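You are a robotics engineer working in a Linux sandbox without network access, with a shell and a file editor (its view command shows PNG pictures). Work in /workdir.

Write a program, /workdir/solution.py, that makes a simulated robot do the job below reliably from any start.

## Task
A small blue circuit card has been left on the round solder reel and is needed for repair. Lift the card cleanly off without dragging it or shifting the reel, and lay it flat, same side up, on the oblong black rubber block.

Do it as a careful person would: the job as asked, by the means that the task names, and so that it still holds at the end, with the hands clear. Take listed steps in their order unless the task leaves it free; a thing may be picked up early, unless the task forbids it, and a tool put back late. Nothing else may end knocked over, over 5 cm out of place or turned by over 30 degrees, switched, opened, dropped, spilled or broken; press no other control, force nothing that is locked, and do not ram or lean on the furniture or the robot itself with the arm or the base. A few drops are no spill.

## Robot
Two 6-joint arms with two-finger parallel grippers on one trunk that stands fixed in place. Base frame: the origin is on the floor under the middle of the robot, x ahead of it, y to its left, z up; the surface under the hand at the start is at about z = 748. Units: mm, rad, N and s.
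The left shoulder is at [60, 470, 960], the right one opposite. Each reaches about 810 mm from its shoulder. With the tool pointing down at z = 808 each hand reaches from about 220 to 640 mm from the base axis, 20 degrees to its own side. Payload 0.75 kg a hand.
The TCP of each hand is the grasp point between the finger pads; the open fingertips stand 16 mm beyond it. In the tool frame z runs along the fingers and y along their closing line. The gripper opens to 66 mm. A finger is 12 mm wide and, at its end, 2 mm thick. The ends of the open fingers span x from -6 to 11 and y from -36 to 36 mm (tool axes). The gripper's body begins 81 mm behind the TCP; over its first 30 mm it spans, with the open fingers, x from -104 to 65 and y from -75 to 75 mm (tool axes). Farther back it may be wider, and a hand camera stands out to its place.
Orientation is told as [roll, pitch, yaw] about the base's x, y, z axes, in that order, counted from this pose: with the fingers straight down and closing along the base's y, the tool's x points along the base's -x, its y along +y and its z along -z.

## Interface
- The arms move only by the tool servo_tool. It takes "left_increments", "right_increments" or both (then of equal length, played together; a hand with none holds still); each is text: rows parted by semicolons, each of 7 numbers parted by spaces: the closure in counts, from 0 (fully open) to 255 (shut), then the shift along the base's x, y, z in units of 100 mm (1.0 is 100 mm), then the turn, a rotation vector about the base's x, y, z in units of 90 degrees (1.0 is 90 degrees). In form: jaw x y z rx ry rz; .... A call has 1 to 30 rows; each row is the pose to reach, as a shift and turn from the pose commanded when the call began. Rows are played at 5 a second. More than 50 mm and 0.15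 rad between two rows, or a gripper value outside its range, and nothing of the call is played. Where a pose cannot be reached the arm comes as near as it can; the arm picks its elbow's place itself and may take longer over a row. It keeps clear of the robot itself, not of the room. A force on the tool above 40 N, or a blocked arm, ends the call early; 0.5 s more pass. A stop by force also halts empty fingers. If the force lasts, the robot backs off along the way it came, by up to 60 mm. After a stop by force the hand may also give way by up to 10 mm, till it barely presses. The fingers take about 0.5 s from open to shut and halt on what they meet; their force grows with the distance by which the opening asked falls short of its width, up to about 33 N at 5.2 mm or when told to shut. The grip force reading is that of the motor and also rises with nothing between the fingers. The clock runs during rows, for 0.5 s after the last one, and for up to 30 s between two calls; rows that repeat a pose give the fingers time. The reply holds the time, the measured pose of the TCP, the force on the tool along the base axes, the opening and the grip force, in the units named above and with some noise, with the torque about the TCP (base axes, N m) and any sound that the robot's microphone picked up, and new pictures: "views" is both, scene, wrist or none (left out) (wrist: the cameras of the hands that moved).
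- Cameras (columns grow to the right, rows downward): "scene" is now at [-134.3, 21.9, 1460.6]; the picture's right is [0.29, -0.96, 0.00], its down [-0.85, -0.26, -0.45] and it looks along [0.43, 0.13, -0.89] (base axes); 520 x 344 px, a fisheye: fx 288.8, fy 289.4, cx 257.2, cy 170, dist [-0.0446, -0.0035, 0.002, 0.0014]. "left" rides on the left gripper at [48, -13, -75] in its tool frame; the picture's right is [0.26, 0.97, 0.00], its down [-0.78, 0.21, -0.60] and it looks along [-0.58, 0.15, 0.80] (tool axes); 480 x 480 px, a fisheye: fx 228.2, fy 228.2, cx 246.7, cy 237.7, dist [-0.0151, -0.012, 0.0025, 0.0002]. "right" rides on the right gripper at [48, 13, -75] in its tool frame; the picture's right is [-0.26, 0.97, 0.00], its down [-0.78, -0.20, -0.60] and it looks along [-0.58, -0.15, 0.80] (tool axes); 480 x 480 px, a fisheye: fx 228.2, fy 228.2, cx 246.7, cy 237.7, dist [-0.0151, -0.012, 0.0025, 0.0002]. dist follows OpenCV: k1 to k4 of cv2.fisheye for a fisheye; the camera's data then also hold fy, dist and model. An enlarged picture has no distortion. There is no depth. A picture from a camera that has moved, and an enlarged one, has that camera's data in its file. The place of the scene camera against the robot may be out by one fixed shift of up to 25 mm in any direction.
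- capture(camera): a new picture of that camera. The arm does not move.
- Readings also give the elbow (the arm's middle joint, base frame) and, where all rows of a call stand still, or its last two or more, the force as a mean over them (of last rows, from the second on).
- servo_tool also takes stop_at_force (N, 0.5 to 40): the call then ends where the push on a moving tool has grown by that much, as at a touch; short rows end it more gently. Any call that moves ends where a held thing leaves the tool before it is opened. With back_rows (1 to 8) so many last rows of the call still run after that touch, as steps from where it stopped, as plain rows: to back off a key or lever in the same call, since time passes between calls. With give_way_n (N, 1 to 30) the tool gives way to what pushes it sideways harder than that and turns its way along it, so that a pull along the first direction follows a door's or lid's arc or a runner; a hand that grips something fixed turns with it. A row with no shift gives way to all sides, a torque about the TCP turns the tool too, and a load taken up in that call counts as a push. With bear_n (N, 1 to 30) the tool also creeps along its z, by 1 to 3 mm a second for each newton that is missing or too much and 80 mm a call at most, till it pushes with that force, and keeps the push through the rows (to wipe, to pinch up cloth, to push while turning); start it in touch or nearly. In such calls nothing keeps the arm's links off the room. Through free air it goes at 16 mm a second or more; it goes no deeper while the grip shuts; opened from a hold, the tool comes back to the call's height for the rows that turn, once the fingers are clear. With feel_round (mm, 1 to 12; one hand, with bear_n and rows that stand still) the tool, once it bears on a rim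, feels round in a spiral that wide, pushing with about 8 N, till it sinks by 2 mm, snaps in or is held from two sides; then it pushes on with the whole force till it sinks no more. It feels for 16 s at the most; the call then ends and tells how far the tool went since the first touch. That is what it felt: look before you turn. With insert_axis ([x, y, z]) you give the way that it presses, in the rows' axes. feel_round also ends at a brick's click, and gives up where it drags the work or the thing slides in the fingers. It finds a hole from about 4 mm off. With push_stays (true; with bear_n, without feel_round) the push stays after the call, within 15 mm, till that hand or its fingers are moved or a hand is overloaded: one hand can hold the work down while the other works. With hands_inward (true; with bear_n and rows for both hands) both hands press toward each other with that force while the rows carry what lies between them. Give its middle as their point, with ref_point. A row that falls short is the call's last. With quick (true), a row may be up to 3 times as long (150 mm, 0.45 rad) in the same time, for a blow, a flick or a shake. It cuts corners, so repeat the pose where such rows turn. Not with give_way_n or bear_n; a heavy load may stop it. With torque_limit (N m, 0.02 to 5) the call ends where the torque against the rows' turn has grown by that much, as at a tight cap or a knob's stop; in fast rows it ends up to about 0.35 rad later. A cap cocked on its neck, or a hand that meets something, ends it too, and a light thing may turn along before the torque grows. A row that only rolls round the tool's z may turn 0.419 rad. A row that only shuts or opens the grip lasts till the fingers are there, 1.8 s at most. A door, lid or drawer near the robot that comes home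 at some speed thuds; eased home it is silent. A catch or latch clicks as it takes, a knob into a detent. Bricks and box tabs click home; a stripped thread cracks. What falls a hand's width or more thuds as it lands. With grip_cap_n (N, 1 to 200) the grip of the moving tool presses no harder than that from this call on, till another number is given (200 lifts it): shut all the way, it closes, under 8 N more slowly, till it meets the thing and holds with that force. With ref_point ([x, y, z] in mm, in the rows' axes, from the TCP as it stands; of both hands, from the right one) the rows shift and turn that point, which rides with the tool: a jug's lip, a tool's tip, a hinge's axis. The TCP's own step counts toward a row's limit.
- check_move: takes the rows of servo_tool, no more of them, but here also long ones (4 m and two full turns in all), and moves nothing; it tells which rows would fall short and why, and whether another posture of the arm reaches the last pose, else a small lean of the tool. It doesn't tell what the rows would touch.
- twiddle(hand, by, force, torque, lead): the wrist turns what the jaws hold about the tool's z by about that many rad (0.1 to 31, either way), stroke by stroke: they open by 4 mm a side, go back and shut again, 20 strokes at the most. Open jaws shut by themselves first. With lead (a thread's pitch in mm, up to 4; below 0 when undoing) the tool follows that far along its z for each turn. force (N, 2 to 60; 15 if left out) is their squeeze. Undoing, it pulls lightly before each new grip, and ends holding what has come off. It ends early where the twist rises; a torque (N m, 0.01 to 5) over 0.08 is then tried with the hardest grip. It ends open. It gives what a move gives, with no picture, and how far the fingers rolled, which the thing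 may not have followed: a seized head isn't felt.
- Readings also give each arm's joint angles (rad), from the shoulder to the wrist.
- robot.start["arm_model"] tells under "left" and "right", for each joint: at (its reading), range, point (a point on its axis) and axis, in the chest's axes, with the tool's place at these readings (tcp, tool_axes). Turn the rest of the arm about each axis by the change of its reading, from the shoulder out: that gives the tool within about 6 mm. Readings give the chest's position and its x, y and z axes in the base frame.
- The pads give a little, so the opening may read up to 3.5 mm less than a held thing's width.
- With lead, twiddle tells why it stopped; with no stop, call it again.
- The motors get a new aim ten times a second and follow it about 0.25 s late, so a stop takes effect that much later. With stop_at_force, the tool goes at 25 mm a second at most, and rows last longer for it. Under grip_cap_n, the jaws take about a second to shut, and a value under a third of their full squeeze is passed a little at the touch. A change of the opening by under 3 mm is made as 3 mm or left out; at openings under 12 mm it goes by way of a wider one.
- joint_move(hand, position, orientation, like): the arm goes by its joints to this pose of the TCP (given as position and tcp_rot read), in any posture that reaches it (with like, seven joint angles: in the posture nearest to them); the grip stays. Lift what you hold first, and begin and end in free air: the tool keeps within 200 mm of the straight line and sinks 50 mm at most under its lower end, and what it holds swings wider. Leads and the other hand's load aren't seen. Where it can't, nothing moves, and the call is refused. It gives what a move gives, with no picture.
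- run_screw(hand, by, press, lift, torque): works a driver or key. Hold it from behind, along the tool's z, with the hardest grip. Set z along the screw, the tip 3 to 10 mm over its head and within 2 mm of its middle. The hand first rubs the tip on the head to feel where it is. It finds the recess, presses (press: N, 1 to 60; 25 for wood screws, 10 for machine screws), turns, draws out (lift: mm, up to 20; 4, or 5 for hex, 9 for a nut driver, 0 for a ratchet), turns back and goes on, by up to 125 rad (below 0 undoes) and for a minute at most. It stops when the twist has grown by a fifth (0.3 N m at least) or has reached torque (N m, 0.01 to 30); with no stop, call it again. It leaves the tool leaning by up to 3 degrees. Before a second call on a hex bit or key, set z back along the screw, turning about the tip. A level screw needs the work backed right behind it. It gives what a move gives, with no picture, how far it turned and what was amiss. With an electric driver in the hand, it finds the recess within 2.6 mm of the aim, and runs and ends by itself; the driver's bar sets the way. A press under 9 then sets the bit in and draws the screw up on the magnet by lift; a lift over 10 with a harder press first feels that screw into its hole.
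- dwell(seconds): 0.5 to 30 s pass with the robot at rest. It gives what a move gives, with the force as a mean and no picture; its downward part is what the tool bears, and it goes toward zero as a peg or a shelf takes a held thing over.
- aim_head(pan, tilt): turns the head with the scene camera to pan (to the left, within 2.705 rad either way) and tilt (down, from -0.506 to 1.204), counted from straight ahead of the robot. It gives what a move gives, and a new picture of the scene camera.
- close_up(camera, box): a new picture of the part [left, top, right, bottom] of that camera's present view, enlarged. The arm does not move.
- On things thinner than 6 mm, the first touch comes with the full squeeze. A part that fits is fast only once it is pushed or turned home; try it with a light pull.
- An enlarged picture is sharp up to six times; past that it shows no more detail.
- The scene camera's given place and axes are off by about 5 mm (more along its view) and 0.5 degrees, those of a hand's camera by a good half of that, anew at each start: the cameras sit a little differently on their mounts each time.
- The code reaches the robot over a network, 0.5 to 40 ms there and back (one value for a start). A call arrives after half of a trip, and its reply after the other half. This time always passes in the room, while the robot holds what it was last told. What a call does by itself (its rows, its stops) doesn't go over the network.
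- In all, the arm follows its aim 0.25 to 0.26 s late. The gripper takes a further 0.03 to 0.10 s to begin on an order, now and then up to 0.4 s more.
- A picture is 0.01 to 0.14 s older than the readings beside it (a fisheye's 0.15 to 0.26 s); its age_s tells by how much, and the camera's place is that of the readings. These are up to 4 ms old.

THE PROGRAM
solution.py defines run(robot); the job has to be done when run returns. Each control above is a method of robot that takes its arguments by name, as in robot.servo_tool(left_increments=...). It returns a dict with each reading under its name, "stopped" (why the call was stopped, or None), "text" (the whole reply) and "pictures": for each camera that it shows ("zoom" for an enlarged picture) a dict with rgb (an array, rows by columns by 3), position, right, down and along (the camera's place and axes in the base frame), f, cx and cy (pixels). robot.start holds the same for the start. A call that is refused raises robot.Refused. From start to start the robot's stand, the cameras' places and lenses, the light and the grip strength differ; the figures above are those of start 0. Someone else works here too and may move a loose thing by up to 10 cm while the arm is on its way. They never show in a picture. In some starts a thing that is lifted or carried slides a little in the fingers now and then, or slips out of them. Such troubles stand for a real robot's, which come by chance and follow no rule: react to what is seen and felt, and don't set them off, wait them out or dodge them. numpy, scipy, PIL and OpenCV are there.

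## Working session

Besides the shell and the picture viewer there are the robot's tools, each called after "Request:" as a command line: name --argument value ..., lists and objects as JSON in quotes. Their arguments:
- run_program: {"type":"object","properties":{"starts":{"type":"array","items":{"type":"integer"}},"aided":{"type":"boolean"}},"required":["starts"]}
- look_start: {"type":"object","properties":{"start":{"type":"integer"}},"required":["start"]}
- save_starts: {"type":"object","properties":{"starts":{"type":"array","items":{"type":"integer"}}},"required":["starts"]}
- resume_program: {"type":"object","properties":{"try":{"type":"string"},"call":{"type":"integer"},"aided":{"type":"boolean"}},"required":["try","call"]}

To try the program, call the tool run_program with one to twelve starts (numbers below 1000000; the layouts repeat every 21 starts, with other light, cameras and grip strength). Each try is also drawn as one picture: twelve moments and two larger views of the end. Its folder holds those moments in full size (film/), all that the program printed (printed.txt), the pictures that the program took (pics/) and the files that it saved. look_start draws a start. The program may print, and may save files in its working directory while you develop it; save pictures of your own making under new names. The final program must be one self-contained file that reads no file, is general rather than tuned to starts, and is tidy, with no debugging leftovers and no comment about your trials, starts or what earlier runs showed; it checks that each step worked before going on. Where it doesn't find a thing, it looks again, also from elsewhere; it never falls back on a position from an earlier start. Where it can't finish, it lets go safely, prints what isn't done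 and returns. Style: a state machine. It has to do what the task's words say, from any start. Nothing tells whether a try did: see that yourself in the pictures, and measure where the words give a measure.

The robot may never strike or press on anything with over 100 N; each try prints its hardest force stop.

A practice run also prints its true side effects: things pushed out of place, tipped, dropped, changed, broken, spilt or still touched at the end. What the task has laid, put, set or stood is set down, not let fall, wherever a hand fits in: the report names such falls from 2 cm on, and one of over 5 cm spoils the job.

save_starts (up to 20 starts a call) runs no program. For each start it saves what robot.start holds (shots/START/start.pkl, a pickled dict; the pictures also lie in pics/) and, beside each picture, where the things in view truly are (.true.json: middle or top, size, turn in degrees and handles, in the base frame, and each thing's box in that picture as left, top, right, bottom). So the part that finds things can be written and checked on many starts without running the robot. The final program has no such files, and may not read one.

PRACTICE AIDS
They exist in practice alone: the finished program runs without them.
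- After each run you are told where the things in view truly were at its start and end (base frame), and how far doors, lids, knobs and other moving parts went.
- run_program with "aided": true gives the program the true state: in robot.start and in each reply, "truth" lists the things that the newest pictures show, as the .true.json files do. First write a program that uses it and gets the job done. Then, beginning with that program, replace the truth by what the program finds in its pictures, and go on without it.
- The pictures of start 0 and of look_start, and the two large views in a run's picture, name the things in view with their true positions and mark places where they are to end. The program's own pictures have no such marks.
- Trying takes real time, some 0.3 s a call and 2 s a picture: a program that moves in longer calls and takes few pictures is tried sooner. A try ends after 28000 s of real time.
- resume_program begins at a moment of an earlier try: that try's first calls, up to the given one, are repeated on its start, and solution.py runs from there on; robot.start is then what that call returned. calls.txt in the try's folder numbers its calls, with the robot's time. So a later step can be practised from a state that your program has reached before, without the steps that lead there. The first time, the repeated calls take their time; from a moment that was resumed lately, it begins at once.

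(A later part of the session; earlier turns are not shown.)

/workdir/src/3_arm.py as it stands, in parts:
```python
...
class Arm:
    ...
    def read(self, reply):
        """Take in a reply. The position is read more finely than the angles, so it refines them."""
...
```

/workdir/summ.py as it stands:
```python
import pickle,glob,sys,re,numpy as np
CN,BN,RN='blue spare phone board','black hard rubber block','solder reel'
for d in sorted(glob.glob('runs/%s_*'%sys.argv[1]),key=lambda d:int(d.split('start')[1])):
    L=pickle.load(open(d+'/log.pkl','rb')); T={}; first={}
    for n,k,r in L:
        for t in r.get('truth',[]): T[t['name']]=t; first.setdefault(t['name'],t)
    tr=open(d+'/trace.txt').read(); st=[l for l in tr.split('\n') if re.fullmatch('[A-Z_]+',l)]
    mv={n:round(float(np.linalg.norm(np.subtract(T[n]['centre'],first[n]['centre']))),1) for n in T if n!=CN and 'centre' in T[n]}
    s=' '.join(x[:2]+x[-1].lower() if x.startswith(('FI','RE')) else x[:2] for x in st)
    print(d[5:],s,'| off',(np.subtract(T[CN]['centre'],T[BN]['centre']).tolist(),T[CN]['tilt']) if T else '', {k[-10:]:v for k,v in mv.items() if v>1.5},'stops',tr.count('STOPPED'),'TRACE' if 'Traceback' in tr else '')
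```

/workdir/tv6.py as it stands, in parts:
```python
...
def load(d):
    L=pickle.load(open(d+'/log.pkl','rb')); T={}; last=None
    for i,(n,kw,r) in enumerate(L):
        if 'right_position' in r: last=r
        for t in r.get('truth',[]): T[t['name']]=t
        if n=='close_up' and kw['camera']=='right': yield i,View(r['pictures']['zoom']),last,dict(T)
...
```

Request:
run_program --starts '[41,46,47,49,52,53,54,55,56,57,58,59]'

```text
start 41: the program ran to its end; ended at 61 s after 47 calls; force stops 0; side effects: none; picture: runs/022_start41/film.png
truly, at the start (base frame, mm): blue spare phone board middle [430.0, -16.0, 788.0], turned -92.0 degrees; black hard rubber block middle [335.0, 75.0, 766.0], turned -80.0 degrees; solder reel middle [437.0, -24.0, 775.0], turned -90.0 degrees; zoom knob middle [345.0, 265.0, 947.0], turned to 60.0 degrees (shut 0.0, open 240.0); microscope head middle [376.0, 260.0, 939.0], slid to -0.3 (shut -20.0, open 30.0); syringe plunger middle [400.0, -148.0, 780.0], slid to 0.0 (shut 0.0, open 45.0); ring lamp dial middle [328.0, 267.0, 866.0], turned to 0.0 degrees (shut 0.0, open 180.0); gold screwdriver middle [373.0, -139.0, 767.0], turned -9.0 degrees; flux syringe middle [468.0, -153.0, 776.0], turned 175.0 degrees; paper scrap middle [399.0, -128.0, 760.0], its own corners [[383.0, -117.0, 760.0], [381.0, -134.0, 760.0], [415.0, -138.0, 760.0], [417.0, -121.0, 760.0]], 100% lying open; grey rubber boot middle [362.0, -157.0, 762.0], turned -115.0 degrees; cream paper strip middle [371.0, -104.0, 760.0], its own corners [[358.0, -99.0, 760.0], [358.0, -109.0, 760.0], [384.0, -109.0, 760.0], [384.0, -99.0, 760.0]], 100% lying open; small phone display middle [344.0, -128.0, 761.0], turned -136.0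 degrees; green wiping cloth middle [425.0, -94.0, 764.0], its own corners [[386.0, -66.0, 762.0], [387.0, -124.0, 763.0], [461.0, -120.0, 768.0], [464.0, -68.0, 768.0]], 93% lying open; black speaker box middle [441.0, -145.0, 764.0], turned -90.0 degrees; scrap microphone board middle [401.0, -78.0, 763.0], turned -162.0 degrees
truly, at the end (base frame, mm): blue spare phone board middle [334.0, 76.0, 772.0], turned -80.0 degrees; black hard rubber block middle [335.0, 75.0, 766.0], turned -80.0 degrees; solder reel middle [437.0, -24.0, 775.0], turned -90.0 degrees; hot-air gun middle [379.0, 138.0, 789.0], turned -61.0 degrees; burnt charging port middle [358.0, 24.0, 765.0], turned -89.0 degrees; red silicone mat middle [400.0, 52.0, 761.0], turned -90.0 degrees; phone board middle [371.0, 14.0, 764.0], turned -89.0 degrees; microscope head middle [376.0, 260.0, 939.0], slid to -0.3 (shut -20.0, open 30.0); zoom knob middle [345.0, 265.0, 947.0], turned to 60.0 degrees (shut 0.0, open 240.0); ring lamp dial middle [328.0, 267.0, 866.0], turned to 0.0 degrees (shut 0.0, open 180.0); steel tweezers leaf middle [323.0, -45.0, 767.0], turned to -0.0 degrees (shut 0.0, open 4.0); steel tweezers middle [330.0, -36.0, 767.0], turned 77.0 degrees; small shield can middle [385.0, -65.0, 761.0], turned -90.0 degrees; narrow charging board middle [355.0, -76.0, 762.0], turned -171.0 degrees; scrap microphone board middle [401.0, -78.0, 763.0], turned -162.0 degrees; focus knob middle [515.0, 241.0, 863.0], turned to -3.2 degrees (shut -200.0, open 300.0)
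truly, parts that move: zoom knob turns from 0 (shut) to 240 (open) degrees: 60 at the start, 60 to 60 on the way, 60 at the end; microscope head slides from -20 (shut) to 30 (open) mm: -0.3 at the start, -0.3 to -0.3 on the way, -0.3 at the end; syringe plunger slides from 0 (shut) to 45 (open) mm: 0 at the start, 0 to 0 on the way, 0 at the end; ring lamp dial turns from 0 (shut) to 180 (open) degrees: 0 at the start, 0 to 0 on the way, 0 at the end; focus knob turns from -200 (shut) to 300 (open) degrees: -3.2 at the start, -3.2 to -3.2 on the way, -3.2 at the end; steel tweezers leaf turns from 0 (shut) to 4 (open) degrees: -0 at the start, -0 to -0 on the way, -0 at the end
The card lies flat on the block.

start 46: the program ran to its end; ended at 63 s after 51 calls; force stops 0; side effects: none; picture: runs/022_start46/film.png
truly, at the start (base frame, mm): blue spare phone board middle [429.0, 34.0, 788.0], turned -92.0 degrees; black hard rubber block middle [335.0, 125.0, 766.0], turned -80.0 degrees; solder reel middle [437.0, 26.0, 775.0], turned -90.0 degrees; zoom knob middle [345.0, 315.0, 947.0], turned to 60.0 degrees (shut 0.0, open 240.0); microscope head middle [376.0, 310.0, 939.0], slid to -0.3 (shut -20.0, open 30.0); syringe plunger middle [400.0, -98.0, 780.0], slid to 0.0 (shut 0.0, open 45.0); gold screwdriver middle [373.0, -89.0, 767.0], turned -9.0 degrees; small phone display middle [344.0, -78.0, 761.0], turned -136.0 degrees; grey rubber boot middle [362.0, -107.0, 762.0], turned -115.0 degrees; cream paper strip middle [371.0, -54.0, 760.0], its own corners [[358.0, -49.0, 760.0], [358.0, -59.0, 760.0], [384.0, -59.0, 760.0], [384.0, -49.0, 760.0]], 100% lying open; paper scrap middle [399.0, -78.0, 760.0], its own corners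 [[383.0, -67.0, 760.0], [381.0, -84.0, 760.0], [415.0, -88.0, 760.0], [417.0, -71.0, 760.0]], 100% lying open; narrow charging board middle [355.0, -26.0, 762.0], turned -171.0 degrees; focus knob middle [515.0, 291.0, 863.0], turned to -3.2 degrees (shut -200.0, open 300.0); hot-air gun middle [378.0, 189.0, 789.0], turned -61.0 degrees; steel tweezers middle [330.0, 14.0, 767.0], turned 77.0 degrees; steel tweezers leaf middle [323.0, 5.0, 767.0], turned to -0.0 degrees (shut 0.0, open 4.0)
truly, at the end (base frame, mm): blue spare phone board middle [336.0, 123.0, 772.0], turned -80.0 degrees; black hard rubber block middle [335.0, 125.0, 766.0], turned -80.0 degrees; solder reel middle [436.0, 27.0, 775.0], turned -90.0 degrees; hot-air gun middle [379.0, 188.0, 789.0], turned -61.0 degrees; burnt charging port middle [358.0, 74.0, 765.0], turned -89.0 degrees; phone board middle [371.0, 64.0, 764.0], turned -89.0 degrees; red silicone mat middle [400.0, 102.0, 761.0], turned -90.0 degrees; zoom knob middle [345.0, 315.0, 947.0], turned to 60.0 degrees (shut 0.0, open 240.0); microscope head middle [376.0, 310.0, 939.0], slid to -0.3 (shut -20.0, open 30.0); steel tweezers leaf middle [323.0, 5.0, 767.0], turned to -0.0 degrees (shut 0.0, open 4.0); steel tweezers middle [330.0, 14.0, 767.0], turned 77.0 degrees; ring lamp dial middle [328.0, 317.0, 866.0], turned to 0.0 degrees (shut 0.0, open 180.0); small shield can middle [385.0, -15.0, 761.0], turned -90.0 degrees; narrow charging board middle [355.0, -26.0, 762.0], turned -171.0 degrees; scrap microphone board middle [401.0, -28.0, 763.0], turned -162.0 degrees; cream paper strip middle [371.0, -54.0, 760.0], its own corners [[358.0, -49.0, 760.0], [358.0, -59.0, 760.0], [384.0, -59.0, 760.0], [384.0, -49.0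, 760.0]], 100% lying open
truly, parts that move: zoom knob turns from 0 (shut) to 240 (open) degrees: 60 at the start, 60 to 60 on the way, 60 at the end; microscope head slides from -20 (shut) to 30 (open) mm: -0.3 at the start, -0.3 to -0.3 on the way, -0.3 at the end; syringe plunger slides from 0 (shut) to 45 (open) mm: 0 at the start, 0 to 0 on the way, 0 at the end; focus knob turns from -200 (shut) to 300 (open) degrees: -3.2 at the start, -3.2 to -3.2 on the way, -3.2 at the end; steel tweezers leaf turns from 0 (shut) to 4 (open) degrees: -0 at the start, -0 to -0 on the way, -0 at the end; ring lamp dial turns from 0 (shut) to 180 (open) degrees: 0 at the start, 0 to 0 on the way, 0 at the end
The card lies flat on the block.

start 47: the program ran to its end; ended at 125 s after 102 calls; force stops 0; side effects: none; picture: runs/022_start47/film.png
truly, at the start (base frame, mm): blue spare phone board middle [430.0, -16.0, 788.0], turned -92.0 degrees; black hard rubber block middle [335.0, 75.0, 766.0], turned -80.0 degrees; solder reel middle [437.0, -24.0, 775.0], turned -90.0 degrees; microscope head middle [375.0, 260.0, 939.0], slid to -0.3 (shut -20.0, open 30.0); zoom knob middle [345.0, 265.0, 947.0], turned to 60.0 degrees (shut 0.0, open 240.0); focus knob middle [515.0, 241.0, 863.0], turned to -3.2 degrees (shut -200.0, open 300.0); microscope middle [425.0, 349.0, 895.0], turned -98.0 degrees; ring lamp dial middle [328.0, 267.0, 866.0], turned to 0.0 degrees (shut 0.0, open 180.0); spares box lid middle [605.0, 349.0, 838.0], turned to -0.0 degrees (shut 0.0, open 100.0); lid middle [376.0, 327.0, 787.0], turned -90.0 degrees; green tip cleaner tin middle [376.0, 327.0, 781.0], turned -90.0 degrees; navy spares box middle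 [606.0, 349.0, 797.0], turned -98.0 degrees; hot-air gun middle [378.0, 139.0, 789.0], turned -61.0 degrees; white coded backlight module middle [359.0, 298.0, 761.0], turned -98.0 degrees; red test probe middle [321.0, 373.0, 779.0], turned -111.0 degrees; lid middle [614.0, 475.0, 816.0], turned -90.0 degrees
truly, at the end (base frame, mm): blue spare phone board middle [336.0, 77.0, 772.0], turned -79.0 degrees; black hard rubber block middle [335.0, 75.0, 766.0], turned -80.0 degrees; solder reel middle [435.0, -22.0, 775.0], turned -90.0 degrees; hot-air gun middle [379.0, 138.0, 789.0], turned -61.0 degrees; burnt charging port middle [358.0, 25.0, 765.0], turned -89.0 degrees; phone board middle [371.0, 15.0, 764.0], turned -89.0 degrees; red silicone mat middle [400.0, 52.0, 761.0], turned -90.0 degrees; microscope head middle [375.0, 260.0, 939.0], slid to -0.3 (shut -20.0, open 30.0); steel tweezers leaf middle [322.0, -43.0, 767.0], turned to -0.0 degrees (shut 0.0, open 4.0); zoom knob middle [345.0, 265.0, 947.0], turned to 60.0 degrees (shut 0.0, open 240.0); steel tweezers middle [331.0, -36.0, 767.0], turned 66.0 degrees; small shield can middle [385.0, -65.0, 761.0], turned -90.0 degrees; narrow charging board middle [355.0, -76.0, 762.0], turned -171.0 degrees; scrap microphone board middle [401.0, -78.0, 763.0], turned -162.0 degrees; cream paper strip middle [371.0, -104.0, 760.0], its own corners [[358.0, -99.0, 760.0], [358.0, -109.0, 760.0], [384.0, -109.0, 760.0], [384.0, -99.0, 760.0]], 100% lying open; green wiping cloth middle [425.0, -94.0, 764.0], its own corners [[386.0, -66.0, 762.0], [387.0, -124.0, 763.0], [461.0, -120.0, 768.0], [464.0, -68.0, 768.0]], 93% lying open
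truly, parts that move: microscope head slides from -20 (shut) to 30 (open) mm: -0.3 at the start, -0.3 to -0.3 on the way, -0.3 at the end; zoom knob turns from 0 (shut) to 240 (open) degrees: 60 at the start, 60 to 60 on the way, 60 at the end; focus knob turns from -200 (shut) to 300 (open) degrees: -3.2 at the start, -3.2 to -3.2 on the way, -3.2 at the end; ring lamp dial turns from 0 (shut) to 180 (open) degrees: 0 at the start, 0 to 0 on the way, 0 at the end; spares box lid turns from 0 (shut) to 100 (open) degrees: -0 at the start, -0 to -0 on the way, -0 at the end; syringe plunger slides from 0 (shut) to 45 (open) mm: 0 at the start, 0 to 0 on the way, 0 at the end; steel tweezers leaf turns from 0 (shut) to 4 (open) degrees: -0 at the start, -0 to -0 on the way, -0 at the end
FIND_BLOCK was halted: stopped in row 9 (right hand): the held thing left the tool; the commanded pose is now the measured one
LIFT was halted: stopped in row 5 (right hand): the held thing left the tool; the commanded pose is now the measured one
The card lies flat on the block.

start 49: the program ran to its end; ended at 110 s after 89 calls; force stops 0; side effects: none; picture: runs/022_start49/film.png
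truly, at the start (base frame, mm): blue spare phone board middle [429.0, 34.0, 788.0], turned -92.0 degrees; black hard rubber block middle [335.0, 125.0, 766.0], turned -80.0 degrees; solder reel middle [437.0, 26.0, 775.0], turned -90.0 degrees; zoom knob middle [345.0, 315.0, 946.0], turned to 60.0 degrees (shut 0.0, open 240.0); microscope head middle [376.0, 310.0, 939.0], slid to -0.8 (shut -20.0, open 30.0); syringe plunger middle [400.0, -98.0, 780.0], slid to 0.0 (shut 0.0, open 45.0); ring lamp dial middle [328.0, 317.0, 865.0], turned to 0.0 degrees (shut 0.0, open 180.0); gold screwdriver middle [373.0, -89.0, 767.0], turned -9.0 degrees; small phone display middle [344.0, -78.0, 761.0], turned -136.0 degrees; cream paper strip middle [371.0, -54.0, 760.0], its own corners [[358.0, -49.0, 760.0], [358.0, -59.0, 760.0], [384.0, -59.0, 760.0], [384.0, -49.0, 760.0]], 100% lying open; grey rubber boot middle [362.0, -107.0, 762.0], turned -115.0 degrees; narrow charging board middle [355.0, -26.0, 762.0], turned -171.0 degrees; steel tweezers middle [330.0, 14.0, 767.0], turned 77.0 degrees; steel tweezers leaf middle [323.0, 5.0, 767.0], turned to -0.0 degrees (shut 0.0, open 4.0); paper scrap middle [399.0, -78.0, 760.0], its own corners [[383.0, -67.0, 760.0], [381.0, -84.0, 760.0], [415.0, -88.0, 760.0], [417.0, -71.0, 760.0]], 100% lying open; scrap microphone board middle [401.0, -28.0, 763.0], turned -162.0 degrees
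truly, at the end (base frame, mm): blue spare phone board middle [336.0, 126.0, 772.0], turned -80.0 degrees; black hard rubber block middle [335.0, 125.0, 766.0], turned -80.0 degrees; solder reel middle [436.0, 26.0, 775.0], turned -90.0 degrees; hot-air gun middle [379.0, 188.0, 789.0], turned -61.0 degrees; burnt charging port middle [358.0, 74.0, 765.0], turned -89.0 degrees; phone board middle [371.0, 64.0, 764.0], turned -89.0 degrees; red silicone mat middle [400.0, 102.0, 761.0], turned -90.0 degrees; steel tweezers leaf middle [323.0, 5.0, 767.0], turned to -0.0 degrees (shut 0.0, open 4.0); steel tweezers middle [330.0, 14.0, 767.0], turned 77.0 degrees; microscope head middle [376.0, 310.0, 939.0], slid to -0.8 (shut -20.0, open 30.0); zoom knob middle [345.0, 315.0, 946.0], turned to 60.0 degrees (shut 0.0, open 240.0); ring lamp dial middle [328.0, 317.0, 865.0], turned to 0.0 degrees (shut 0.0, open 180.0); small shield can middle [385.0, -15.0, 761.0], turned -90.0 degrees; narrow charging board middle [355.0, -26.0, 762.0], turned -171.0 degrees; scrap microphone board middle [401.0, -28.0, 763.0], turned -162.0 degrees; cream paper strip middle [371.0, -54.0, 760.0], its own corners [[358.0, -49.0, 760.0], [358.0, -59.0, 760.0], [384.0, -59.0, 760.0], [384.0, -49.0, 760.0]], 100% lying open
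truly, parts that move: zoom knob turns from 0 (shut) to 240 (open) degrees: 60 at the start, 60 to 60 on the way, 60 at the end; microscope head slides from -20 (shut) to 30 (open) mm: -0.8 at the start, -0.8 to -0.8 on the way, -0.8 at the end; syringe plunger slides from 0 (shut) to 45 (open) mm: 0 at the start, 0 to 0 on the way, 0 at the end; ring lamp dial turns from 0 (shut) to 180 (open) degrees: 0 at the start, 0 to 0 on the way, 0 at the end; steel tweezers leaf turns from 0 (shut) to 4 (open) degrees: -0 at the start, -0 to -0 on the way, -0 at the end; focus knob turns from -200 (shut) to 300 (open) degrees: -7.6 at the start, -7.6 to -7.6 on the way, -7.6 at the end
LIFT was halted: stopped in row 6 (right hand): the held thing left the tool; the commanded pose is now the measured one
The card lies flat on the block.

start 52: the program ran to its end; ended at 69 s after 55 calls; force stops 0; side effects: none; picture: runs/022_start52/film.png
truly, at the start (base frame, mm): blue spare phone board middle [429.0, 34.0, 788.0], turned -92.0 degrees; black hard rubber block middle [335.0, 125.0, 766.0], turned -80.0 degrees; solder reel middle [437.0, 26.0, 775.0], turned -90.0 degrees; zoom knob middle [345.0, 315.0, 947.0], turned to 60.0 degrees (shut 0.0, open 240.0); microscope head middle [376.0, 310.0, 939.0], slid to -0.3 (shut -20.0, open 30.0); ring lamp dial middle [328.0, 317.0, 866.0], turned to 0.0 degrees (shut 0.0, open 180.0); focus knob middle [515.0, 291.0, 863.0], turned to -3.2 degrees (shut -200.0, open 300.0); hot-air gun middle [378.0, 189.0, 789.0], turned -61.0 degrees; steel tweezers leaf middle [323.0, 5.0, 767.0], turned to -0.0 degrees (shut 0.0, open 4.0); steel tweezers middle [330.0, 14.0, 767.0], turned 77.0 degrees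; narrow charging board middle [355.0, -26.0, 762.0], turned -171.0 degrees; small phone display middle [344.0, -78.0, 761.0], turned -136.0 degrees; gold screwdriver middle [373.0, -89.0, 767.0], turned -9.0 degrees; syringe plunger middle [400.0, -98.0, 780.0], slid to 0.0 (shut 0.0, open 45.0); microscope middle [425.0, 399.0, 895.0], turned -98.0 degrees; cream paper strip middle [371.0, -54.0, 760.0], its own corners [[358.0, -49.0, 760.0], [358.0, -59.0, 760.0], [384.0, -59.0, 760.0], [384.0, -49.0, 760.0]], 100% lying open
truly, at the end (base frame, mm): blue spare phone board middle [335.0, 122.0, 772.0], turned -80.0 degrees; black hard rubber block middle [335.0, 125.0, 766.0], turned -80.0 degrees; solder reel middle [435.0, 27.0, 775.0], turned -90.0 degrees; burnt charging port middle [358.0, 74.0, 765.0], turned -89.0 degrees; hot-air gun middle [380.0, 186.0, 789.0], turned -61.0 degrees; phone board middle [371.0, 64.0, 764.0], turned -89.0 degrees; red silicone mat middle [400.0, 102.0, 761.0], turned -90.0 degrees; steel tweezers leaf middle [323.0, 5.0, 767.0], turned to -0.0 degrees (shut 0.0, open 4.0); steel tweezers middle [330.0, 14.0, 767.0], turned 77.0 degrees; zoom knob middle [345.0, 315.0, 947.0], turned to 60.0 degrees (shut 0.0, open 240.0); microscope head middle [376.0, 310.0, 939.0], slid to -0.3 (shut -20.0, open 30.0); ring lamp dial middle [328.0, 317.0, 866.0], turned to 0.0 degrees (shut 0.0, open 180.0); small shield can middle [385.0, -15.0, 761.0], turned -90.0 degrees; narrow charging board middle [355.0, -26.0, 762.0], turned -171.0 degrees; scrap microphone board middle [401.0, -28.0, 763.0], turned -162.0 degrees; cream paper strip middle [371.0, -54.0, 760.0], its own corners [[358.0, -49.0, 760.0], [358.0, -59.0, 760.0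], [384.0, -59.0, 760.0], [384.0, -49.0, 760.0]], 100% lying open
truly, parts that move: zoom knob turns from 0 (shut) to 240 (open) degrees: 60 at the start, 60 to 60 on the way, 60 at the end; microscope head slides from -20 (shut) to 30 (open) mm: -0.3 at the start, -0.3 to -0.3 on the way, -0.3 at the end; ring lamp dial turns from 0 (shut) to 180 (open) degrees: 0 at the start, 0 to 0 on the way, 0 at the end; focus knob turns from -200 (shut) to 300 (open) degrees: -3.2 at the start, -3.2 to -3.2 on the way, -3.2 at the end; steel tweezers leaf turns from 0 (shut) to 4 (open) degrees: -0 at the start, -0 to -0 on the way, -0 at the end; syringe plunger slides from 0 (shut) to 45 (open) mm: 0 at the start, 0 to 0 on the way, 0 at the end
The card lies flat on the block.

start 53: the program ran to its end; ended at 64 s after 53 calls; force stops 0; side effects: none; picture: runs/022_start53/film.png
truly, at the start (base frame, mm): blue spare phone board middle [430.0, -16.0, 788.0], turned -92.0 degrees; black hard rubber block middle [335.0, 75.0, 766.0], turned -80.0 degrees; solder reel middle [437.0, -24.0, 775.0], turned -90.0 degrees; zoom knob middle [345.0, 265.0, 947.0], turned to 60.0 degrees (shut 0.0, open 240.0); microscope head middle [375.0, 260.0, 939.0], slid to -0.3 (shut -20.0, open 30.0); ring lamp dial middle [328.0, 267.0, 866.0], turned to 0.0 degrees (shut 0.0, open 180.0); syringe plunger middle [400.0, -148.0, 780.0], slid to 0.0 (shut 0.0, open 45.0); gold screwdriver middle [373.0, -139.0, 767.0], turned -9.0 degrees; small phone display middle [344.0, -128.0, 761.0], turned -136.0 degrees; hot-air gun middle [378.0, 139.0, 789.0], turned -61.0 degrees; grey rubber boot middle [362.0, -157.0, 762.0], turned -115.0 degrees; cream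 paper strip middle [371.0, -104.0, 760.0], its own corners [[358.0, -99.0, 760.0], [358.0, -109.0, 760.0], [384.0, -109.0, 760.0], [384.0, -99.0, 760.0]], 100% lying open; narrow charging board middle [355.0, -76.0, 762.0], turned -171.0 degrees; steel tweezers middle [330.0, -36.0, 767.0], turned 77.0 degrees; steel tweezers leaf middle [323.0, -45.0, 767.0], turned to -0.0 degrees (shut 0.0, open 4.0); paper scrap middle [399.0, -128.0, 760.0], its own corners [[383.0, -117.0, 760.0], [381.0, -134.0, 760.0], [415.0, -138.0, 760.0], [417.0, -121.0, 760.0]], 100% lying open
truly, at the end (base frame, mm): blue spare phone board middle [333.0, 74.0, 772.0], turned -80.0 degrees; black hard rubber block middle [335.0, 75.0, 766.0], turned -80.0 degrees; solder reel middle [437.0, -24.0, 775.0], turned -90.0 degrees; hot-air gun middle [379.0, 138.0, 789.0], turned -61.0 degrees; burnt charging port middle [358.0, 24.0, 765.0], turned -89.0 degrees; red silicone mat middle [400.0, 52.0, 761.0], turned -90.0 degrees; phone board middle [371.0, 14.0, 764.0], turned -89.0 degrees; microscope head middle [375.0, 260.0, 939.0], slid to -0.3 (shut -20.0, open 30.0); zoom knob middle [345.0, 265.0, 947.0], turned to 60.0 degrees (shut 0.0, open 240.0); ring lamp dial middle [328.0, 267.0, 866.0], turned to 0.0 degrees (shut 0.0, open 180.0); steel tweezers leaf middle [323.0, -45.0, 767.0], turned to -0.0 degrees (shut 0.0, open 4.0); steel tweezers middle [330.0, -36.0, 767.0], turned 77.0 degrees; narrow charging board middle [355.0, -76.0, 762.0], turned -171.0 degrees; scrap microphone board middle [401.0, -78.0, 763.0], turned -162.0 degrees; cream paper strip middle [371.0, -104.0, 760.0], its own corners [[358.0, -99.0, 760.0], [358.0, -109.0, 760.0], [384.0, -109.0, 760.0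], [384.0, -99.0, 760.0]], 100% lying open; focus knob middle [515.0, 241.0, 863.0], turned to -3.2 degrees (shut -200.0, open 300.0)
truly, parts that move: zoom knob turns from 0 (shut) to 240 (open) degrees: 60 at the start, 60 to 60 on the way, 60 at the end; microscope head slides from -20 (shut) to 30 (open) mm: -0.3 at the start, -0.3 to -0.3 on the way, -0.3 at the end; ring lamp dial turns from 0 (shut) to 180 (open) degrees: 0 at the start, 0 to 0 on the way, 0 at the end; syringe plunger slides from 0 (shut) to 45 (open) mm: 0 at the start, 0 to 0 on the way, 0 at the end; steel tweezers leaf turns from 0 (shut) to 4 (open) degrees: -0 at the start, -0 to -0 on the way, -0 at the end; focus knob turns from -200 (shut) to 300 (open) degrees: -3.2 at the start, -3.2 to -3.2 on the way, -3.2 at the end
The card lies flat on the block.

start 54: the program ran to its end; ended at 67 s after 52 calls; force stops 0; side effects: none; picture: runs/022_start54/film.png
truly, at the start (base frame, mm): blue spare phone board middle [430.0, 34.0, 788.0], turned -92.0 degrees; black hard rubber block middle [335.0, 125.0, 766.0], turned -80.0 degrees; solder reel middle [437.0, 26.0, 775.0], turned -90.0 degrees; zoom knob middle [345.0, 315.0, 947.0], turned to 60.0 degrees (shut 0.0, open 240.0); microscope head middle [376.0, 310.0, 939.0], slid to -0.3 (shut -20.0, open 30.0); ring lamp dial middle [328.0, 317.0, 866.0], turned to 0.0 degrees (shut 0.0, open 180.0); syringe plunger middle [400.0, -98.0, 780.0], slid to 0.0 (shut 0.0, open 45.0); gold screwdriver middle [373.0, -89.0, 767.0], turned -9.0 degrees; small phone display middle [344.0, -78.0, 761.0], turned -136.0 degrees; grey rubber boot middle [362.0, -107.0, 762.0], turned -115.0 degrees; cream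 paper strip middle [371.0, -54.0, 760.0], its own corners [[358.0, -49.0, 760.0], [358.0, -59.0, 760.0], [384.0, -59.0, 760.0], [384.0, -49.0, 760.0]], 100% lying open; hot-air gun middle [378.0, 189.0, 789.0], turned -61.0 degrees; narrow charging board middle [355.0, -26.0, 762.0], turned -171.0 degrees; paper scrap middle [399.0, -78.0, 760.0], its own corners [[383.0, -67.0, 760.0], [381.0, -84.0, 760.0], [415.0, -88.0, 760.0], [417.0, -71.0, 760.0]], 100% lying open; steel tweezers middle [330.0, 14.0, 767.0], turned 77.0 degrees; steel tweezers leaf middle [323.0, 5.0, 767.0], turned to -0.0 degrees (shut 0.0, open 4.0)
truly, at the end (base frame, mm): blue spare phone board middle [335.0, 126.0, 772.0], turned -80.0 degrees; black hard rubber block middle [335.0, 125.0, 766.0], turned -80.0 degrees; solder reel middle [437.0, 26.0, 775.0], turned -90.0 degrees; hot-air gun middle [379.0, 188.0, 789.0], turned -61.0 degrees; burnt charging port middle [358.0, 74.0, 765.0], turned -89.0 degrees; red silicone mat middle [400.0, 102.0, 761.0], turned -90.0 degrees; phone board middle [371.0, 64.0, 764.0], turned -89.0 degrees; microscope head middle [376.0, 310.0, 939.0], slid to -0.3 (shut -20.0, open 30.0); zoom knob middle [345.0, 315.0, 947.0], turned to 60.0 degrees (shut 0.0, open 240.0); ring lamp dial middle [328.0, 317.0, 866.0], turned to 0.0 degrees (shut 0.0, open 180.0); steel tweezers leaf middle [323.0, 5.0, 767.0], turned to -0.0 degrees (shut 0.0, open 4.0); steel tweezers middle [330.0, 14.0, 767.0], turned 77.0 degrees; small shield can middle [385.0, -15.0, 761.0], turned -90.0 degrees; narrow charging board middle [355.0, -26.0, 762.0], turned -171.0 degrees; scrap microphone board middle [401.0, -28.0, 763.0], turned -162.0 degrees; focus knob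 middle [515.0, 291.0, 863.0], turned to -3.2 degrees (shut -200.0, open 300.0)
truly, parts that move: zoom knob turns from 0 (shut) to 240 (open) degrees: 60 at the start, 60 to 60 on the way, 60 at the end; microscope head slides from -20 (shut) to 30 (open) mm: -0.3 at the start, -0.3 to -0.3 on the way, -0.3 at the end; ring lamp dial turns from 0 (shut) to 180 (open) degrees: 0 at the start, 0 to 0 on the way, 0 at the end; syringe plunger slides from 0 (shut) to 45 (open) mm: 0 at the start, 0 to 0 on the way, 0 at the end; steel tweezers leaf turns from 0 (shut) to 4 (open) degrees: -0 at the start, -0 to -0 on the way, -0 at the end; focus knob turns from -200 (shut) to 300 (open) degrees: -3.2 at the start, -3.2 to -3.2 on the way, -3.2 at the end
The card lies flat on the block.

start 55: the program ran to its end; ended at 66 s after 55 calls; force stops 0; side effects: none; picture: runs/022_start55/film.png
truly, at the start (base frame, mm): blue spare phone board middle [430.0, -16.0, 788.0], turned -92.0 degrees; black hard rubber block middle [335.0, 75.0, 766.0], turned -80.0 degrees; solder reel middle [437.0, -24.0, 775.0], turned -90.0 degrees; zoom knob middle [345.0, 265.0, 947.0], turned to 60.0 degrees (shut 0.0, open 240.0); microscope head middle [376.0, 260.0, 939.0], slid to -0.3 (shut -20.0, open 30.0); ring lamp dial middle [328.0, 267.0, 866.0], turned to 0.0 degrees (shut 0.0, open 180.0); syringe plunger middle [400.0, -148.0, 780.0], slid to 0.0 (shut 0.0, open 45.0); gold screwdriver middle [373.0, -139.0, 767.0], turned -9.0 degrees; small phone display middle [344.0, -128.0, 761.0], turned -136.0 degrees; grey rubber boot middle [362.0, -157.0, 762.0], turned -115.0 degrees; cream paper strip middle [371.0, -104.0, 760.0], its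 own corners [[358.0, -99.0, 760.0], [358.0, -109.0, 760.0], [384.0, -109.0, 760.0], [384.0, -99.0, 760.0]], 100% lying open; narrow charging board middle [355.0, -76.0, 762.0], turned -171.0 degrees; paper scrap middle [399.0, -128.0, 760.0], its own corners [[383.0, -117.0, 760.0], [381.0, -134.0, 760.0], [415.0, -138.0, 760.0], [417.0, -121.0, 760.0]], 100% lying open; steel tweezers middle [330.0, -36.0, 767.0], turned 77.0 degrees; steel tweezers leaf middle [323.0, -45.0, 767.0], turned to -0.0 degrees (shut 0.0, open 4.0); scrap microphone board middle [401.0, -78.0, 763.0], turned -162.0 degrees
truly, at the end (base frame, mm): blue spare phone board middle [337.0, 76.0, 772.0], turned -80.0 degrees; black hard rubber block middle [335.0, 75.0, 766.0], turned -80.0 degrees; solder reel middle [436.0, -24.0, 775.0], turned -90.0 degrees; hot-air gun middle [379.0, 138.0, 789.0], turned -61.0 degrees; burnt charging port middle [358.0, 24.0, 765.0], turned -89.0 degrees; red silicone mat middle [400.0, 52.0, 761.0], turned -90.0 degrees; phone board middle [371.0, 14.0, 764.0], turned -89.0 degrees; microscope head middle [376.0, 260.0, 939.0], slid to -0.3 (shut -20.0, open 30.0); zoom knob middle [345.0, 265.0, 947.0], turned to 60.0 degrees (shut 0.0, open 240.0); ring lamp dial middle [328.0, 267.0, 866.0], turned to 0.0 degrees (shut 0.0, open 180.0); steel tweezers leaf middle [323.0, -45.0, 767.0], turned to -0.0 degrees (shut 0.0, open 4.0); steel tweezers middle [330.0, -36.0, 767.0], turned 77.0 degrees; small shield can middle [385.0, -65.0, 761.0], turned -90.0 degrees; narrow charging board middle [355.0, -76.0, 762.0], turned -171.0 degrees; scrap microphone board middle [401.0, -78.0, 763.0], turned -162.0 degrees; focus knob middle [515.0, 241.0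, 863.0], turned to -3.2 degrees (shut -200.0, open 300.0)
truly, parts that move: zoom knob turns from 0 (shut) to 240 (open) degrees: 60 at the start, 60 to 60 on the way, 60 at the end; microscope head slides from -20 (shut) to 30 (open) mm: -0.3 at the start, -0.3 to -0.3 on the way, -0.3 at the end; ring lamp dial turns from 0 (shut) to 180 (open) degrees: 0 at the start, 0 to 0 on the way, 0 at the end; syringe plunger slides from 0 (shut) to 45 (open) mm: 0 at the start, 0 to 0 on the way, 0 at the end; steel tweezers leaf turns from 0 (shut) to 4 (open) degrees: -0 at the start, -0 to -0 on the way, -0 at the end; focus knob turns from -200 (shut) to 300 (open) degrees: -3.2 at the start, -3.2 to -3.2 on the way, -3.2 at the end
The card lies flat on the block.

start 56: the program ran to its end; ended at 69 s after 57 calls; force stops 0; side effects: none; picture: runs/022_start56/film.png
truly, at the start (base frame, mm): blue spare phone board middle [429.0, 34.0, 788.0], turned -92.0 degrees; black hard rubber block middle [335.0, 125.0, 766.0], turned -80.0 degrees; solder reel middle [437.0, 26.0, 775.0], turned -90.0 degrees; zoom knob middle [345.0, 315.0, 947.0], turned to 60.0 degrees (shut 0.0, open 240.0); microscope head middle [375.0, 310.0, 939.0], slid to -0.3 (shut -20.0, open 30.0); syringe plunger middle [400.0, -98.0, 780.0], slid to 0.0 (shut 0.0, open 45.0); gold screwdriver middle [373.0, -89.0, 767.0], turned -9.0 degrees; grey rubber boot middle [362.0, -107.0, 762.0], turned -115.0 degrees; small phone display middle [344.0, -78.0, 761.0], turned -136.0 degrees; cream paper strip middle [371.0, -54.0, 760.0], its own corners [[358.0, -49.0, 760.0], [358.0, -59.0, 760.0], [384.0, -59.0, 760.0], [384.0, -49.0, 760.0]], 100% lying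 open; paper scrap middle [399.0, -78.0, 760.0], its own corners [[383.0, -67.0, 760.0], [381.0, -84.0, 760.0], [415.0, -88.0, 760.0], [417.0, -71.0, 760.0]], 100% lying open; focus knob middle [515.0, 291.0, 863.0], turned to -3.2 degrees (shut -200.0, open 300.0); narrow charging board middle [355.0, -26.0, 762.0], turned -171.0 degrees; flux syringe middle [469.0, -103.0, 776.0], turned 175.0 degrees; steel tweezers middle [330.0, 14.0, 767.0], turned 77.0 degrees; scrap microphone board middle [401.0, -28.0, 763.0], turned -162.0 degrees
truly, at the end (base frame, mm): blue spare phone board middle [335.0, 125.0, 772.0], turned -80.0 degrees; black hard rubber block middle [335.0, 125.0, 766.0], turned -80.0 degrees; solder reel middle [437.0, 26.0, 775.0], turned -90.0 degrees; hot-air gun middle [377.0, 189.0, 788.0], turned -62.0 degrees; burnt charging port middle [358.0, 74.0, 765.0], turned -89.0 degrees; phone board middle [371.0, 64.0, 764.0], turned -89.0 degrees; red silicone mat middle [400.0, 102.0, 761.0], turned -90.0 degrees; microscope head middle [375.0, 310.0, 939.0], slid to -0.3 (shut -20.0, open 30.0); zoom knob middle [345.0, 315.0, 947.0], turned to 60.0 degrees (shut 0.0, open 240.0); ring lamp dial middle [328.0, 317.0, 866.0], turned to 0.0 degrees (shut 0.0, open 180.0); steel tweezers leaf middle [323.0, 5.0, 767.0], turned to -0.0 degrees (shut 0.0, open 4.0); steel tweezers middle [330.0, 14.0, 767.0], turned 77.0 degrees; small shield can middle [385.0, -15.0, 761.0], turned -90.0 degrees; narrow charging board middle [355.0, -26.0, 762.0], turned -171.0 degrees; scrap microphone board middle [401.0, -28.0, 763.0], turned -162.0 degrees; cream paper strip middle [371.0, -54.0, 760.0], its own corners [[358.0, -49.0, 760.0], [358.0,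 -59.0, 760.0], [384.0, -59.0, 760.0], [384.0, -49.0, 760.0]], 100% lying open
truly, parts that move: zoom knob turns from 0 (shut) to 240 (open) degrees: 60 at the start, 60 to 60 on the way, 60 at the end; microscope head slides from -20 (shut) to 30 (open) mm: -0.3 at the start, -0.3 to -0.3 on the way, -0.3 at the end; syringe plunger slides from 0 (shut) to 45 (open) mm: 0 at the start, 0 to 0 on the way, 0 at the end; focus knob turns from -200 (shut) to 300 (open) degrees: -3.2 at the start, -3.2 to -3.2 on the way, -3.2 at the end; steel tweezers leaf turns from 0 (shut) to 4 (open) degrees: -0 at the start, -0 to -0 on the way, -0 at the end; ring lamp dial turns from 0 (shut) to 180 (open) degrees: 0 at the start, 0 to 0 on the way, 0 at the end
The card lies flat on the block.

start 57: the simulator could not run this start; take another

start 58: the program ran to its end; ended at 62 s after 51 calls; force stops 0; side effects: none; picture: runs/022_start58/film.png
truly, at the start (base frame, mm): blue spare phone board middle [430.0, 34.0, 788.0], turned -92.0 degrees; black hard rubber block middle [335.0, 125.0, 766.0], turned -80.0 degrees; solder reel middle [437.0, 26.0, 775.0], turned -90.0 degrees; microscope head middle [376.0, 310.0, 939.0], slid to -0.3 (shut -20.0, open 30.0); zoom knob middle [345.0, 315.0, 947.0], turned to 60.0 degrees (shut 0.0, open 240.0); focus knob middle [515.0, 291.0, 863.0], turned to -3.2 degrees (shut -200.0, open 300.0); microscope middle [425.0, 399.0, 895.0], turned -98.0 degrees; spares box lid middle [605.0, 399.0, 838.0], turned to -0.0 degrees (shut 0.0, open 100.0); lid middle [376.0, 377.0, 787.0], turned -90.0 degrees; green tip cleaner tin middle [376.0, 377.0, 781.0], turned -90.0 degrees;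 white coded backlight module middle [359.0, 348.0, 761.0], turned -98.0 degrees; syringe plunger middle [400.0, -98.0, 780.0], slid to 0.0 (shut 0.0, open 45.0); navy spares box middle [606.0, 399.0, 797.0], turned -98.0 degrees; gold screwdriver middle [373.0, -89.0, 767.0], turned -9.0 degrees; hot-air gun middle [378.0, 189.0, 789.0], turned -61.0 degrees; small phone display middle [344.0, -78.0, 761.0], turned -136.0 degrees
truly, at the end (base frame, mm): blue spare phone board middle [335.0, 126.0, 772.0], turned -79.0 degrees; black hard rubber block middle [335.0, 125.0, 766.0], turned -80.0 degrees; solder reel middle [436.0, 27.0, 775.0], turned -90.0 degrees; hot-air gun middle [379.0, 188.0, 789.0], turned -61.0 degrees; burnt charging port middle [358.0, 74.0, 765.0], turned -89.0 degrees; red silicone mat middle [400.0, 102.0, 761.0], turned -90.0 degrees; phone board middle [371.0, 64.0, 764.0], turned -89.0 degrees; microscope head middle [376.0, 310.0, 939.0], slid to -0.3 (shut -20.0, open 30.0); zoom knob middle [345.0, 315.0, 947.0], turned to 60.0 degrees (shut 0.0, open 240.0); ring lamp dial middle [328.0, 317.0, 866.0], turned to 0.0 degrees (shut 0.0, open 180.0); steel tweezers leaf middle [323.0, 5.0, 767.0], turned to -0.0 degrees (shut 0.0, open 4.0); steel tweezers middle [330.0, 14.0, 767.0], turned 77.0 degrees; small shield can middle [385.0, -15.0, 761.0], turned -90.0 degrees; narrow charging board middle [355.0, -26.0, 762.0], turned -171.0 degrees; scrap microphone board middle [401.0, -28.0, 763.0], turned -162.0 degrees; focus knob middle [515.0, 291.0, 863.0], turned to -3.2 degrees (shut -200.0, open 300.0)
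truly, parts that move: microscope head slides from -20 (shut) to 30 (open) mm: -0.3 at the start, -0.3 to -0.3 on the way, -0.3 at the end; zoom knob turns from 0 (shut) to 240 (open) degrees: 60 at the start, 60 to 60 on the way, 60 at the end; focus knob turns from -200 (shut) to 300 (open) degrees: -3.2 at the start, -3.2 to -3.2 on the way, -3.2 at the end; spares box lid turns from 0 (shut) to 100 (open) degrees: -0 at the start, -0 to -0 on the way, -0 at the end; syringe plunger slides from 0 (shut) to 45 (open) mm: 0 at the start, 0 to 0 on the way, 0 at the end; steel tweezers leaf turns from 0 (shut) to 4 (open) degrees: -0 at the start, -0 to -0 on the way, -0 at the end; ring lamp dial turns from 0 (shut) to 180 (open) degrees: 0 at the start, 0 to 0 on the way, 0 at the end
The card lies flat on the block.

start 59: the simulator could not run this start; take another
```

```bash
cd /workdir && python3 summ.py 022 | cut -d'|' -f1; python3 - <<'E'
import pickle,glob,re
for d in sorted(glob.glob('runs/018_*'),key=lambda d:int(d.split('start')[1])):
    L=pickle.load(open(d+'/log.pkl','rb')); tr=open(d+'/trace.txt').read()
    marks={}; st=None
    for l in tr.split('\n'):
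        if re.fullmatch('[A-Z_]+',l): st=l
        m=re.match(r'   (\d+) t=',l)
        if m: marks[int(m.group(1))]=st
    for name in ('solder reel','hot-air gun'):
        out=[]; last=None; st='-'
        for i,(n,k,r) in enumerate(L):
            st=marks.get(i,st)
            for t in r.get('truth',[]):
                if t['name']==name and t['centre']!=last: last=t['centre']; out.append('%s@%.0f:%d,%d'%(st[:4],r['t'],*last[:2]))
        print(d[9:],name[:6],' '.join(out))
E
```

```text
022_start41 SU FId ME AP GR LI FIk CA LO REe VE REt 
022_start46 SU FId ME AP GR LI FIk CA LO REe VE REt 
022_start47 SU FId ME AP GR LI FIk REr FId ME AP GR LI REr FId ME AP GR LI FIk CA LO REe VE REt 
022_start49 SU FId ME AP GR LI REr FId ME AP GR LI FIk CA LO REe VE REt 
022_start52 SU FId ME AP GR LI FIk CA LO REe VE REt 
022_start53 SU FId ME AP GR LI FIk CA LO REe VE REt 
022_start54 SU FId ME AP GR LI FIk CA LO REe VE REt 
022_start55 SU FId ME AP GR LI FIk CA LO REe VE REt 
022_start56 SU FId ME AP GR LI FIk CA LO REe VE REt 
022_start58 SU FId ME AP GR LI FIk CA LO REe VE REt 
start13 solder -@0:437,-24 RELE@50:436,-23
start13 hot-ai SURV@3:378,138 FIND@35:379,138
start14 solder -@0:437,26 RELE@48:436,27
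start14 hot-ai SURV@3:378,188 LOWE@47:379,188
start15 solder -@0:437,-24 RELE@49:436,-23
start15 hot-ai -@0:378,139 SURV@3:378,138 FIND@36:379,138
start16 solder -@0:437,26 LOWE@52:436,26
start16 hot-ai -@0:378,189 SURV@3:378,188 FIND@39:379,188
start17 solder -@0:437,-24 LOWE@49:436,-23
start17 hot-ai -@0:378,139 -@2:378,138 FIND@38:379,138 LOWE@49:380,137 RELE@51:380,137
start18 solder -@0:437,-24
start18 hot-ai SURV@3:378,138 FIND@41:379,138
start19 solder -@0:437,-24 LOWE@45:436,-24 LOWE@48:436,-23
start19 hot-ai SURV@3:378,138 FIND@34:379,138
start20 solder -@0:437,-24
start20 hot-ai -@0:378,139 SURV@3:378,138 FIND@88:379,138 LOWE@99:379,138 RELE@100:379,138
start21 solder -@0:487,-24 LOWE@50:486,-23
start21 hot-ai SURV@3:428,138 FIND@38:429,138
start22 solder -@0:437,26 LOWE@56:436,26 RELE@57:436,27
start22 hot-ai -@0:378,189 SURV@3:378,188 FIND@42:379,188
start23 solder -@0:437,-24 LOWE@66:436,-23Traceback (most recent call last):
  File "<stdin>", line 14, in <module>
KeyError: 't'
```

```bash
cd /workdir && python3 - <<'E'
import pickle,glob,re
for d in ['runs/018_start13','runs/018_start19','runs/018_start17','runs/018_start22','runs/018_start18']:
    L=pickle.load(open(d+'/log.pkl','rb')); tr=open(d+'/trace.txt').read()
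    marks={}; st=None
    for l in tr.split('\n'):
        if re.fullmatch('[A-Z_]+',l): st=l
        m=re.match(r'   (\d+) t=',l)
        if m: marks[int(m.group(1))]=st
    out=[]; st='-'; tt=0
    for i,(n,k,r) in enumerate(L):
        st=marks.get(i,st); tt=r.get('t',tt)
        T={t['name']:t for t in r.get('truth',[])}
        if st[:4] in('LIFT','CARR','LOWE','RELE','RETR') or st=='FIND_BLOCK':
            f=lambda n:'%d,%d'%tuple(T[n]['centre'][:2]) if n in T else '-'
            out.append('%s%s@%.0f:%s'%(st[:3],'*' if r.get('pictures') else '',tt,f('solder reel')))
    print(d[9:],' '.join(out))
print(T.get('solder reel'))
E
```

```text
start13 LIF@30:437,-24 LIF@32:437,-24 LIF*@32:437,-24 FIN@35:437,-24 FIN*@35:437,-24 FIN*@35:437,-24 FIN*@35:437,-24 CAR@38:437,-24 CAR*@38:437,-24 CAR@41:437,-24 CAR*@41:437,-24 LOW@44:437,-24 LOW*@44:437,-24 LOW@46:437,-24 LOW*@46:437,-24 LOW@48:437,-24 LOW*@48:437,-24 REL@50:436,-23 REL@52:436,-23 REL@54:436,-23 REL@56:436,-23 REL*@56:436,-23 RET@59:436,-23
start19 LIF@28:437,-24 LIF@31:437,-24 LIF*@31:437,-24 FIN@34:437,-24 FIN*@34:437,-24 FIN*@34:437,-24 FIN*@34:437,-24 CAR@37:437,-24 CAR*@37:437,-24 CAR@40:437,-24 CAR*@40:437,-24 LOW@43:437,-24 LOW*@43:437,-24 LOW@45:436,-24 LOW*@45:436,-24 LOW@48:436,-23 LOW*@48:436,-23 REL@49:436,-23 REL@51:436,-23 REL@53:436,-23 REL@54:436,-23 REL*@54:436,-23 RET@58:436,-23
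start17 LIF@33:437,-24 LIF@35:437,-24 LIF*@35:437,-24 FIN@38:437,-24 FIN*@38:437,-24 FIN*@38:437,-24 FIN*@38:437,-24 CAR@41:437,-24 CAR*@41:437,-24 CAR@44:437,-24 CAR*@44:437,-24 LOW@46:437,-24 LOW*@46:437,-24 LOW@49:436,-23 LOW*@49:436,-23 REL@51:436,-23 REL@54:436,-23 REL@56:436,-23 REL@58:436,-23 REL*@58:436,-23 RET@61:436,-23
start22 LIF@37:437,26 LIF@39:437,26 LIF*@39:437,26 FIN@42:437,26 FIN*@42:437,26 FIN*@42:437,26 FIN*@42:437,26 CAR@46:437,26 CAR*@46:437,26 CAR@49:437,26 CAR*@49:437,26 LOW@51:437,26 LOW*@51:437,26 LOW@54:437,26 LOW*@54:437,26 LOW@56:436,26 LOW*@56:436,26 REL@57:436,27 REL@60:436,27 REL@62:436,27 REL@63:436,27 REL*@63:436,27 RET@66:436,27
start18 LIF@36:437,-24 LIF@38:437,-24 LIF*@38:437,-24 FIN@41:437,-24 FIN*@41:437,-24 FIN*@41:437,-24 FIN*@41:437,-24 CAR@45:437,-24 CAR*@45:437,-24 CAR@48:437,-24 CAR*@48:437,-24 LOW@50:437,-24 LOW*@50:437,-24 LOW@53:437,-24 LOW*@53:437,-24 REL@54:437,-24 REL@56:437,-24 REL@59:437,-24 REL@60:437,-24 REL*@60:437,-24 RET@63:437,-24
{'name': 'solder reel', 'centre': [437.0, -24.0, 775.0], 'size': [45.0, 45.0, 24.0], 'yaw': -90.0, 'tilt': 0, 'foot_top_z': [763.0, 787.0]}
```

```bash
cd /workdir && python3 - <<'E'
import pickle,glob,re,numpy as np,os
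print(os.listdir('runs/022_start52'))
moved={'021':{40:0,41:0,42:1,43:1.4,44:0,45:1.4,47:1.4,48:0,49:1.4,50:0,51:0},'022':{41:0,46:1.4,47:2.8,49:1,52:2.2,53:0,54:0,55:1,56:0,58:1.4},'018':{13:1.4,14:1.4,15:1.4,16:1,17:1.4,18:0,19:1.4,20:0,21:1.4,22:1.4,23:1.4}}
rows=[]
for p,m in moved.items():
  for s,mv in m.items():
    d='runs/%s_start%d'%(p,s); tr=open(d+'/trace.txt').read(); L=pickle.load(open(d+'/log.pkl','rb'))
    seg=tr[tr.rindex('\nLOWER'):]; low,rel=seg.split('\nRELEASE')[:2]
    steps=re.findall(r'   (\d+) t=\S+ want \[(.*?)\] got \[(.*?)\]',low); gaps=[x.split()[-1] for x in re.findall(r'both \w+ card in block \[(.*?)\]',low)]
    B=re.findall(r' B \[(.*?)\] slope (\S+)',low)[-1]; j=re.search(r'jaws 42 moved \[(.*?)\]',rel).group(1).split()[-1]
    i=int(steps[-1][0])
    rows.append((mv,d[5:],'gaps',gaps[-3:],'last want/got',steps[-1][1].split()[-1],steps[-1][2].split()[-1],'Bz',B[0].split()[-1],'slope',B[1],'drop at open',j,'Fz',[L[k][2]['right_force'][2] for k in (int(steps[-2][0]),i)]))
for r in sorted(rows): print(*r)
E
```

```text
['film', 'calls.txt', 'solution.py', 'trace.txt', 'printed.txt', 'pics', 'log.pkl', 'film.png']Traceback (most recent call last):
  File "<stdin>", line 12, in <module>
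IndexError: list index out of range
```

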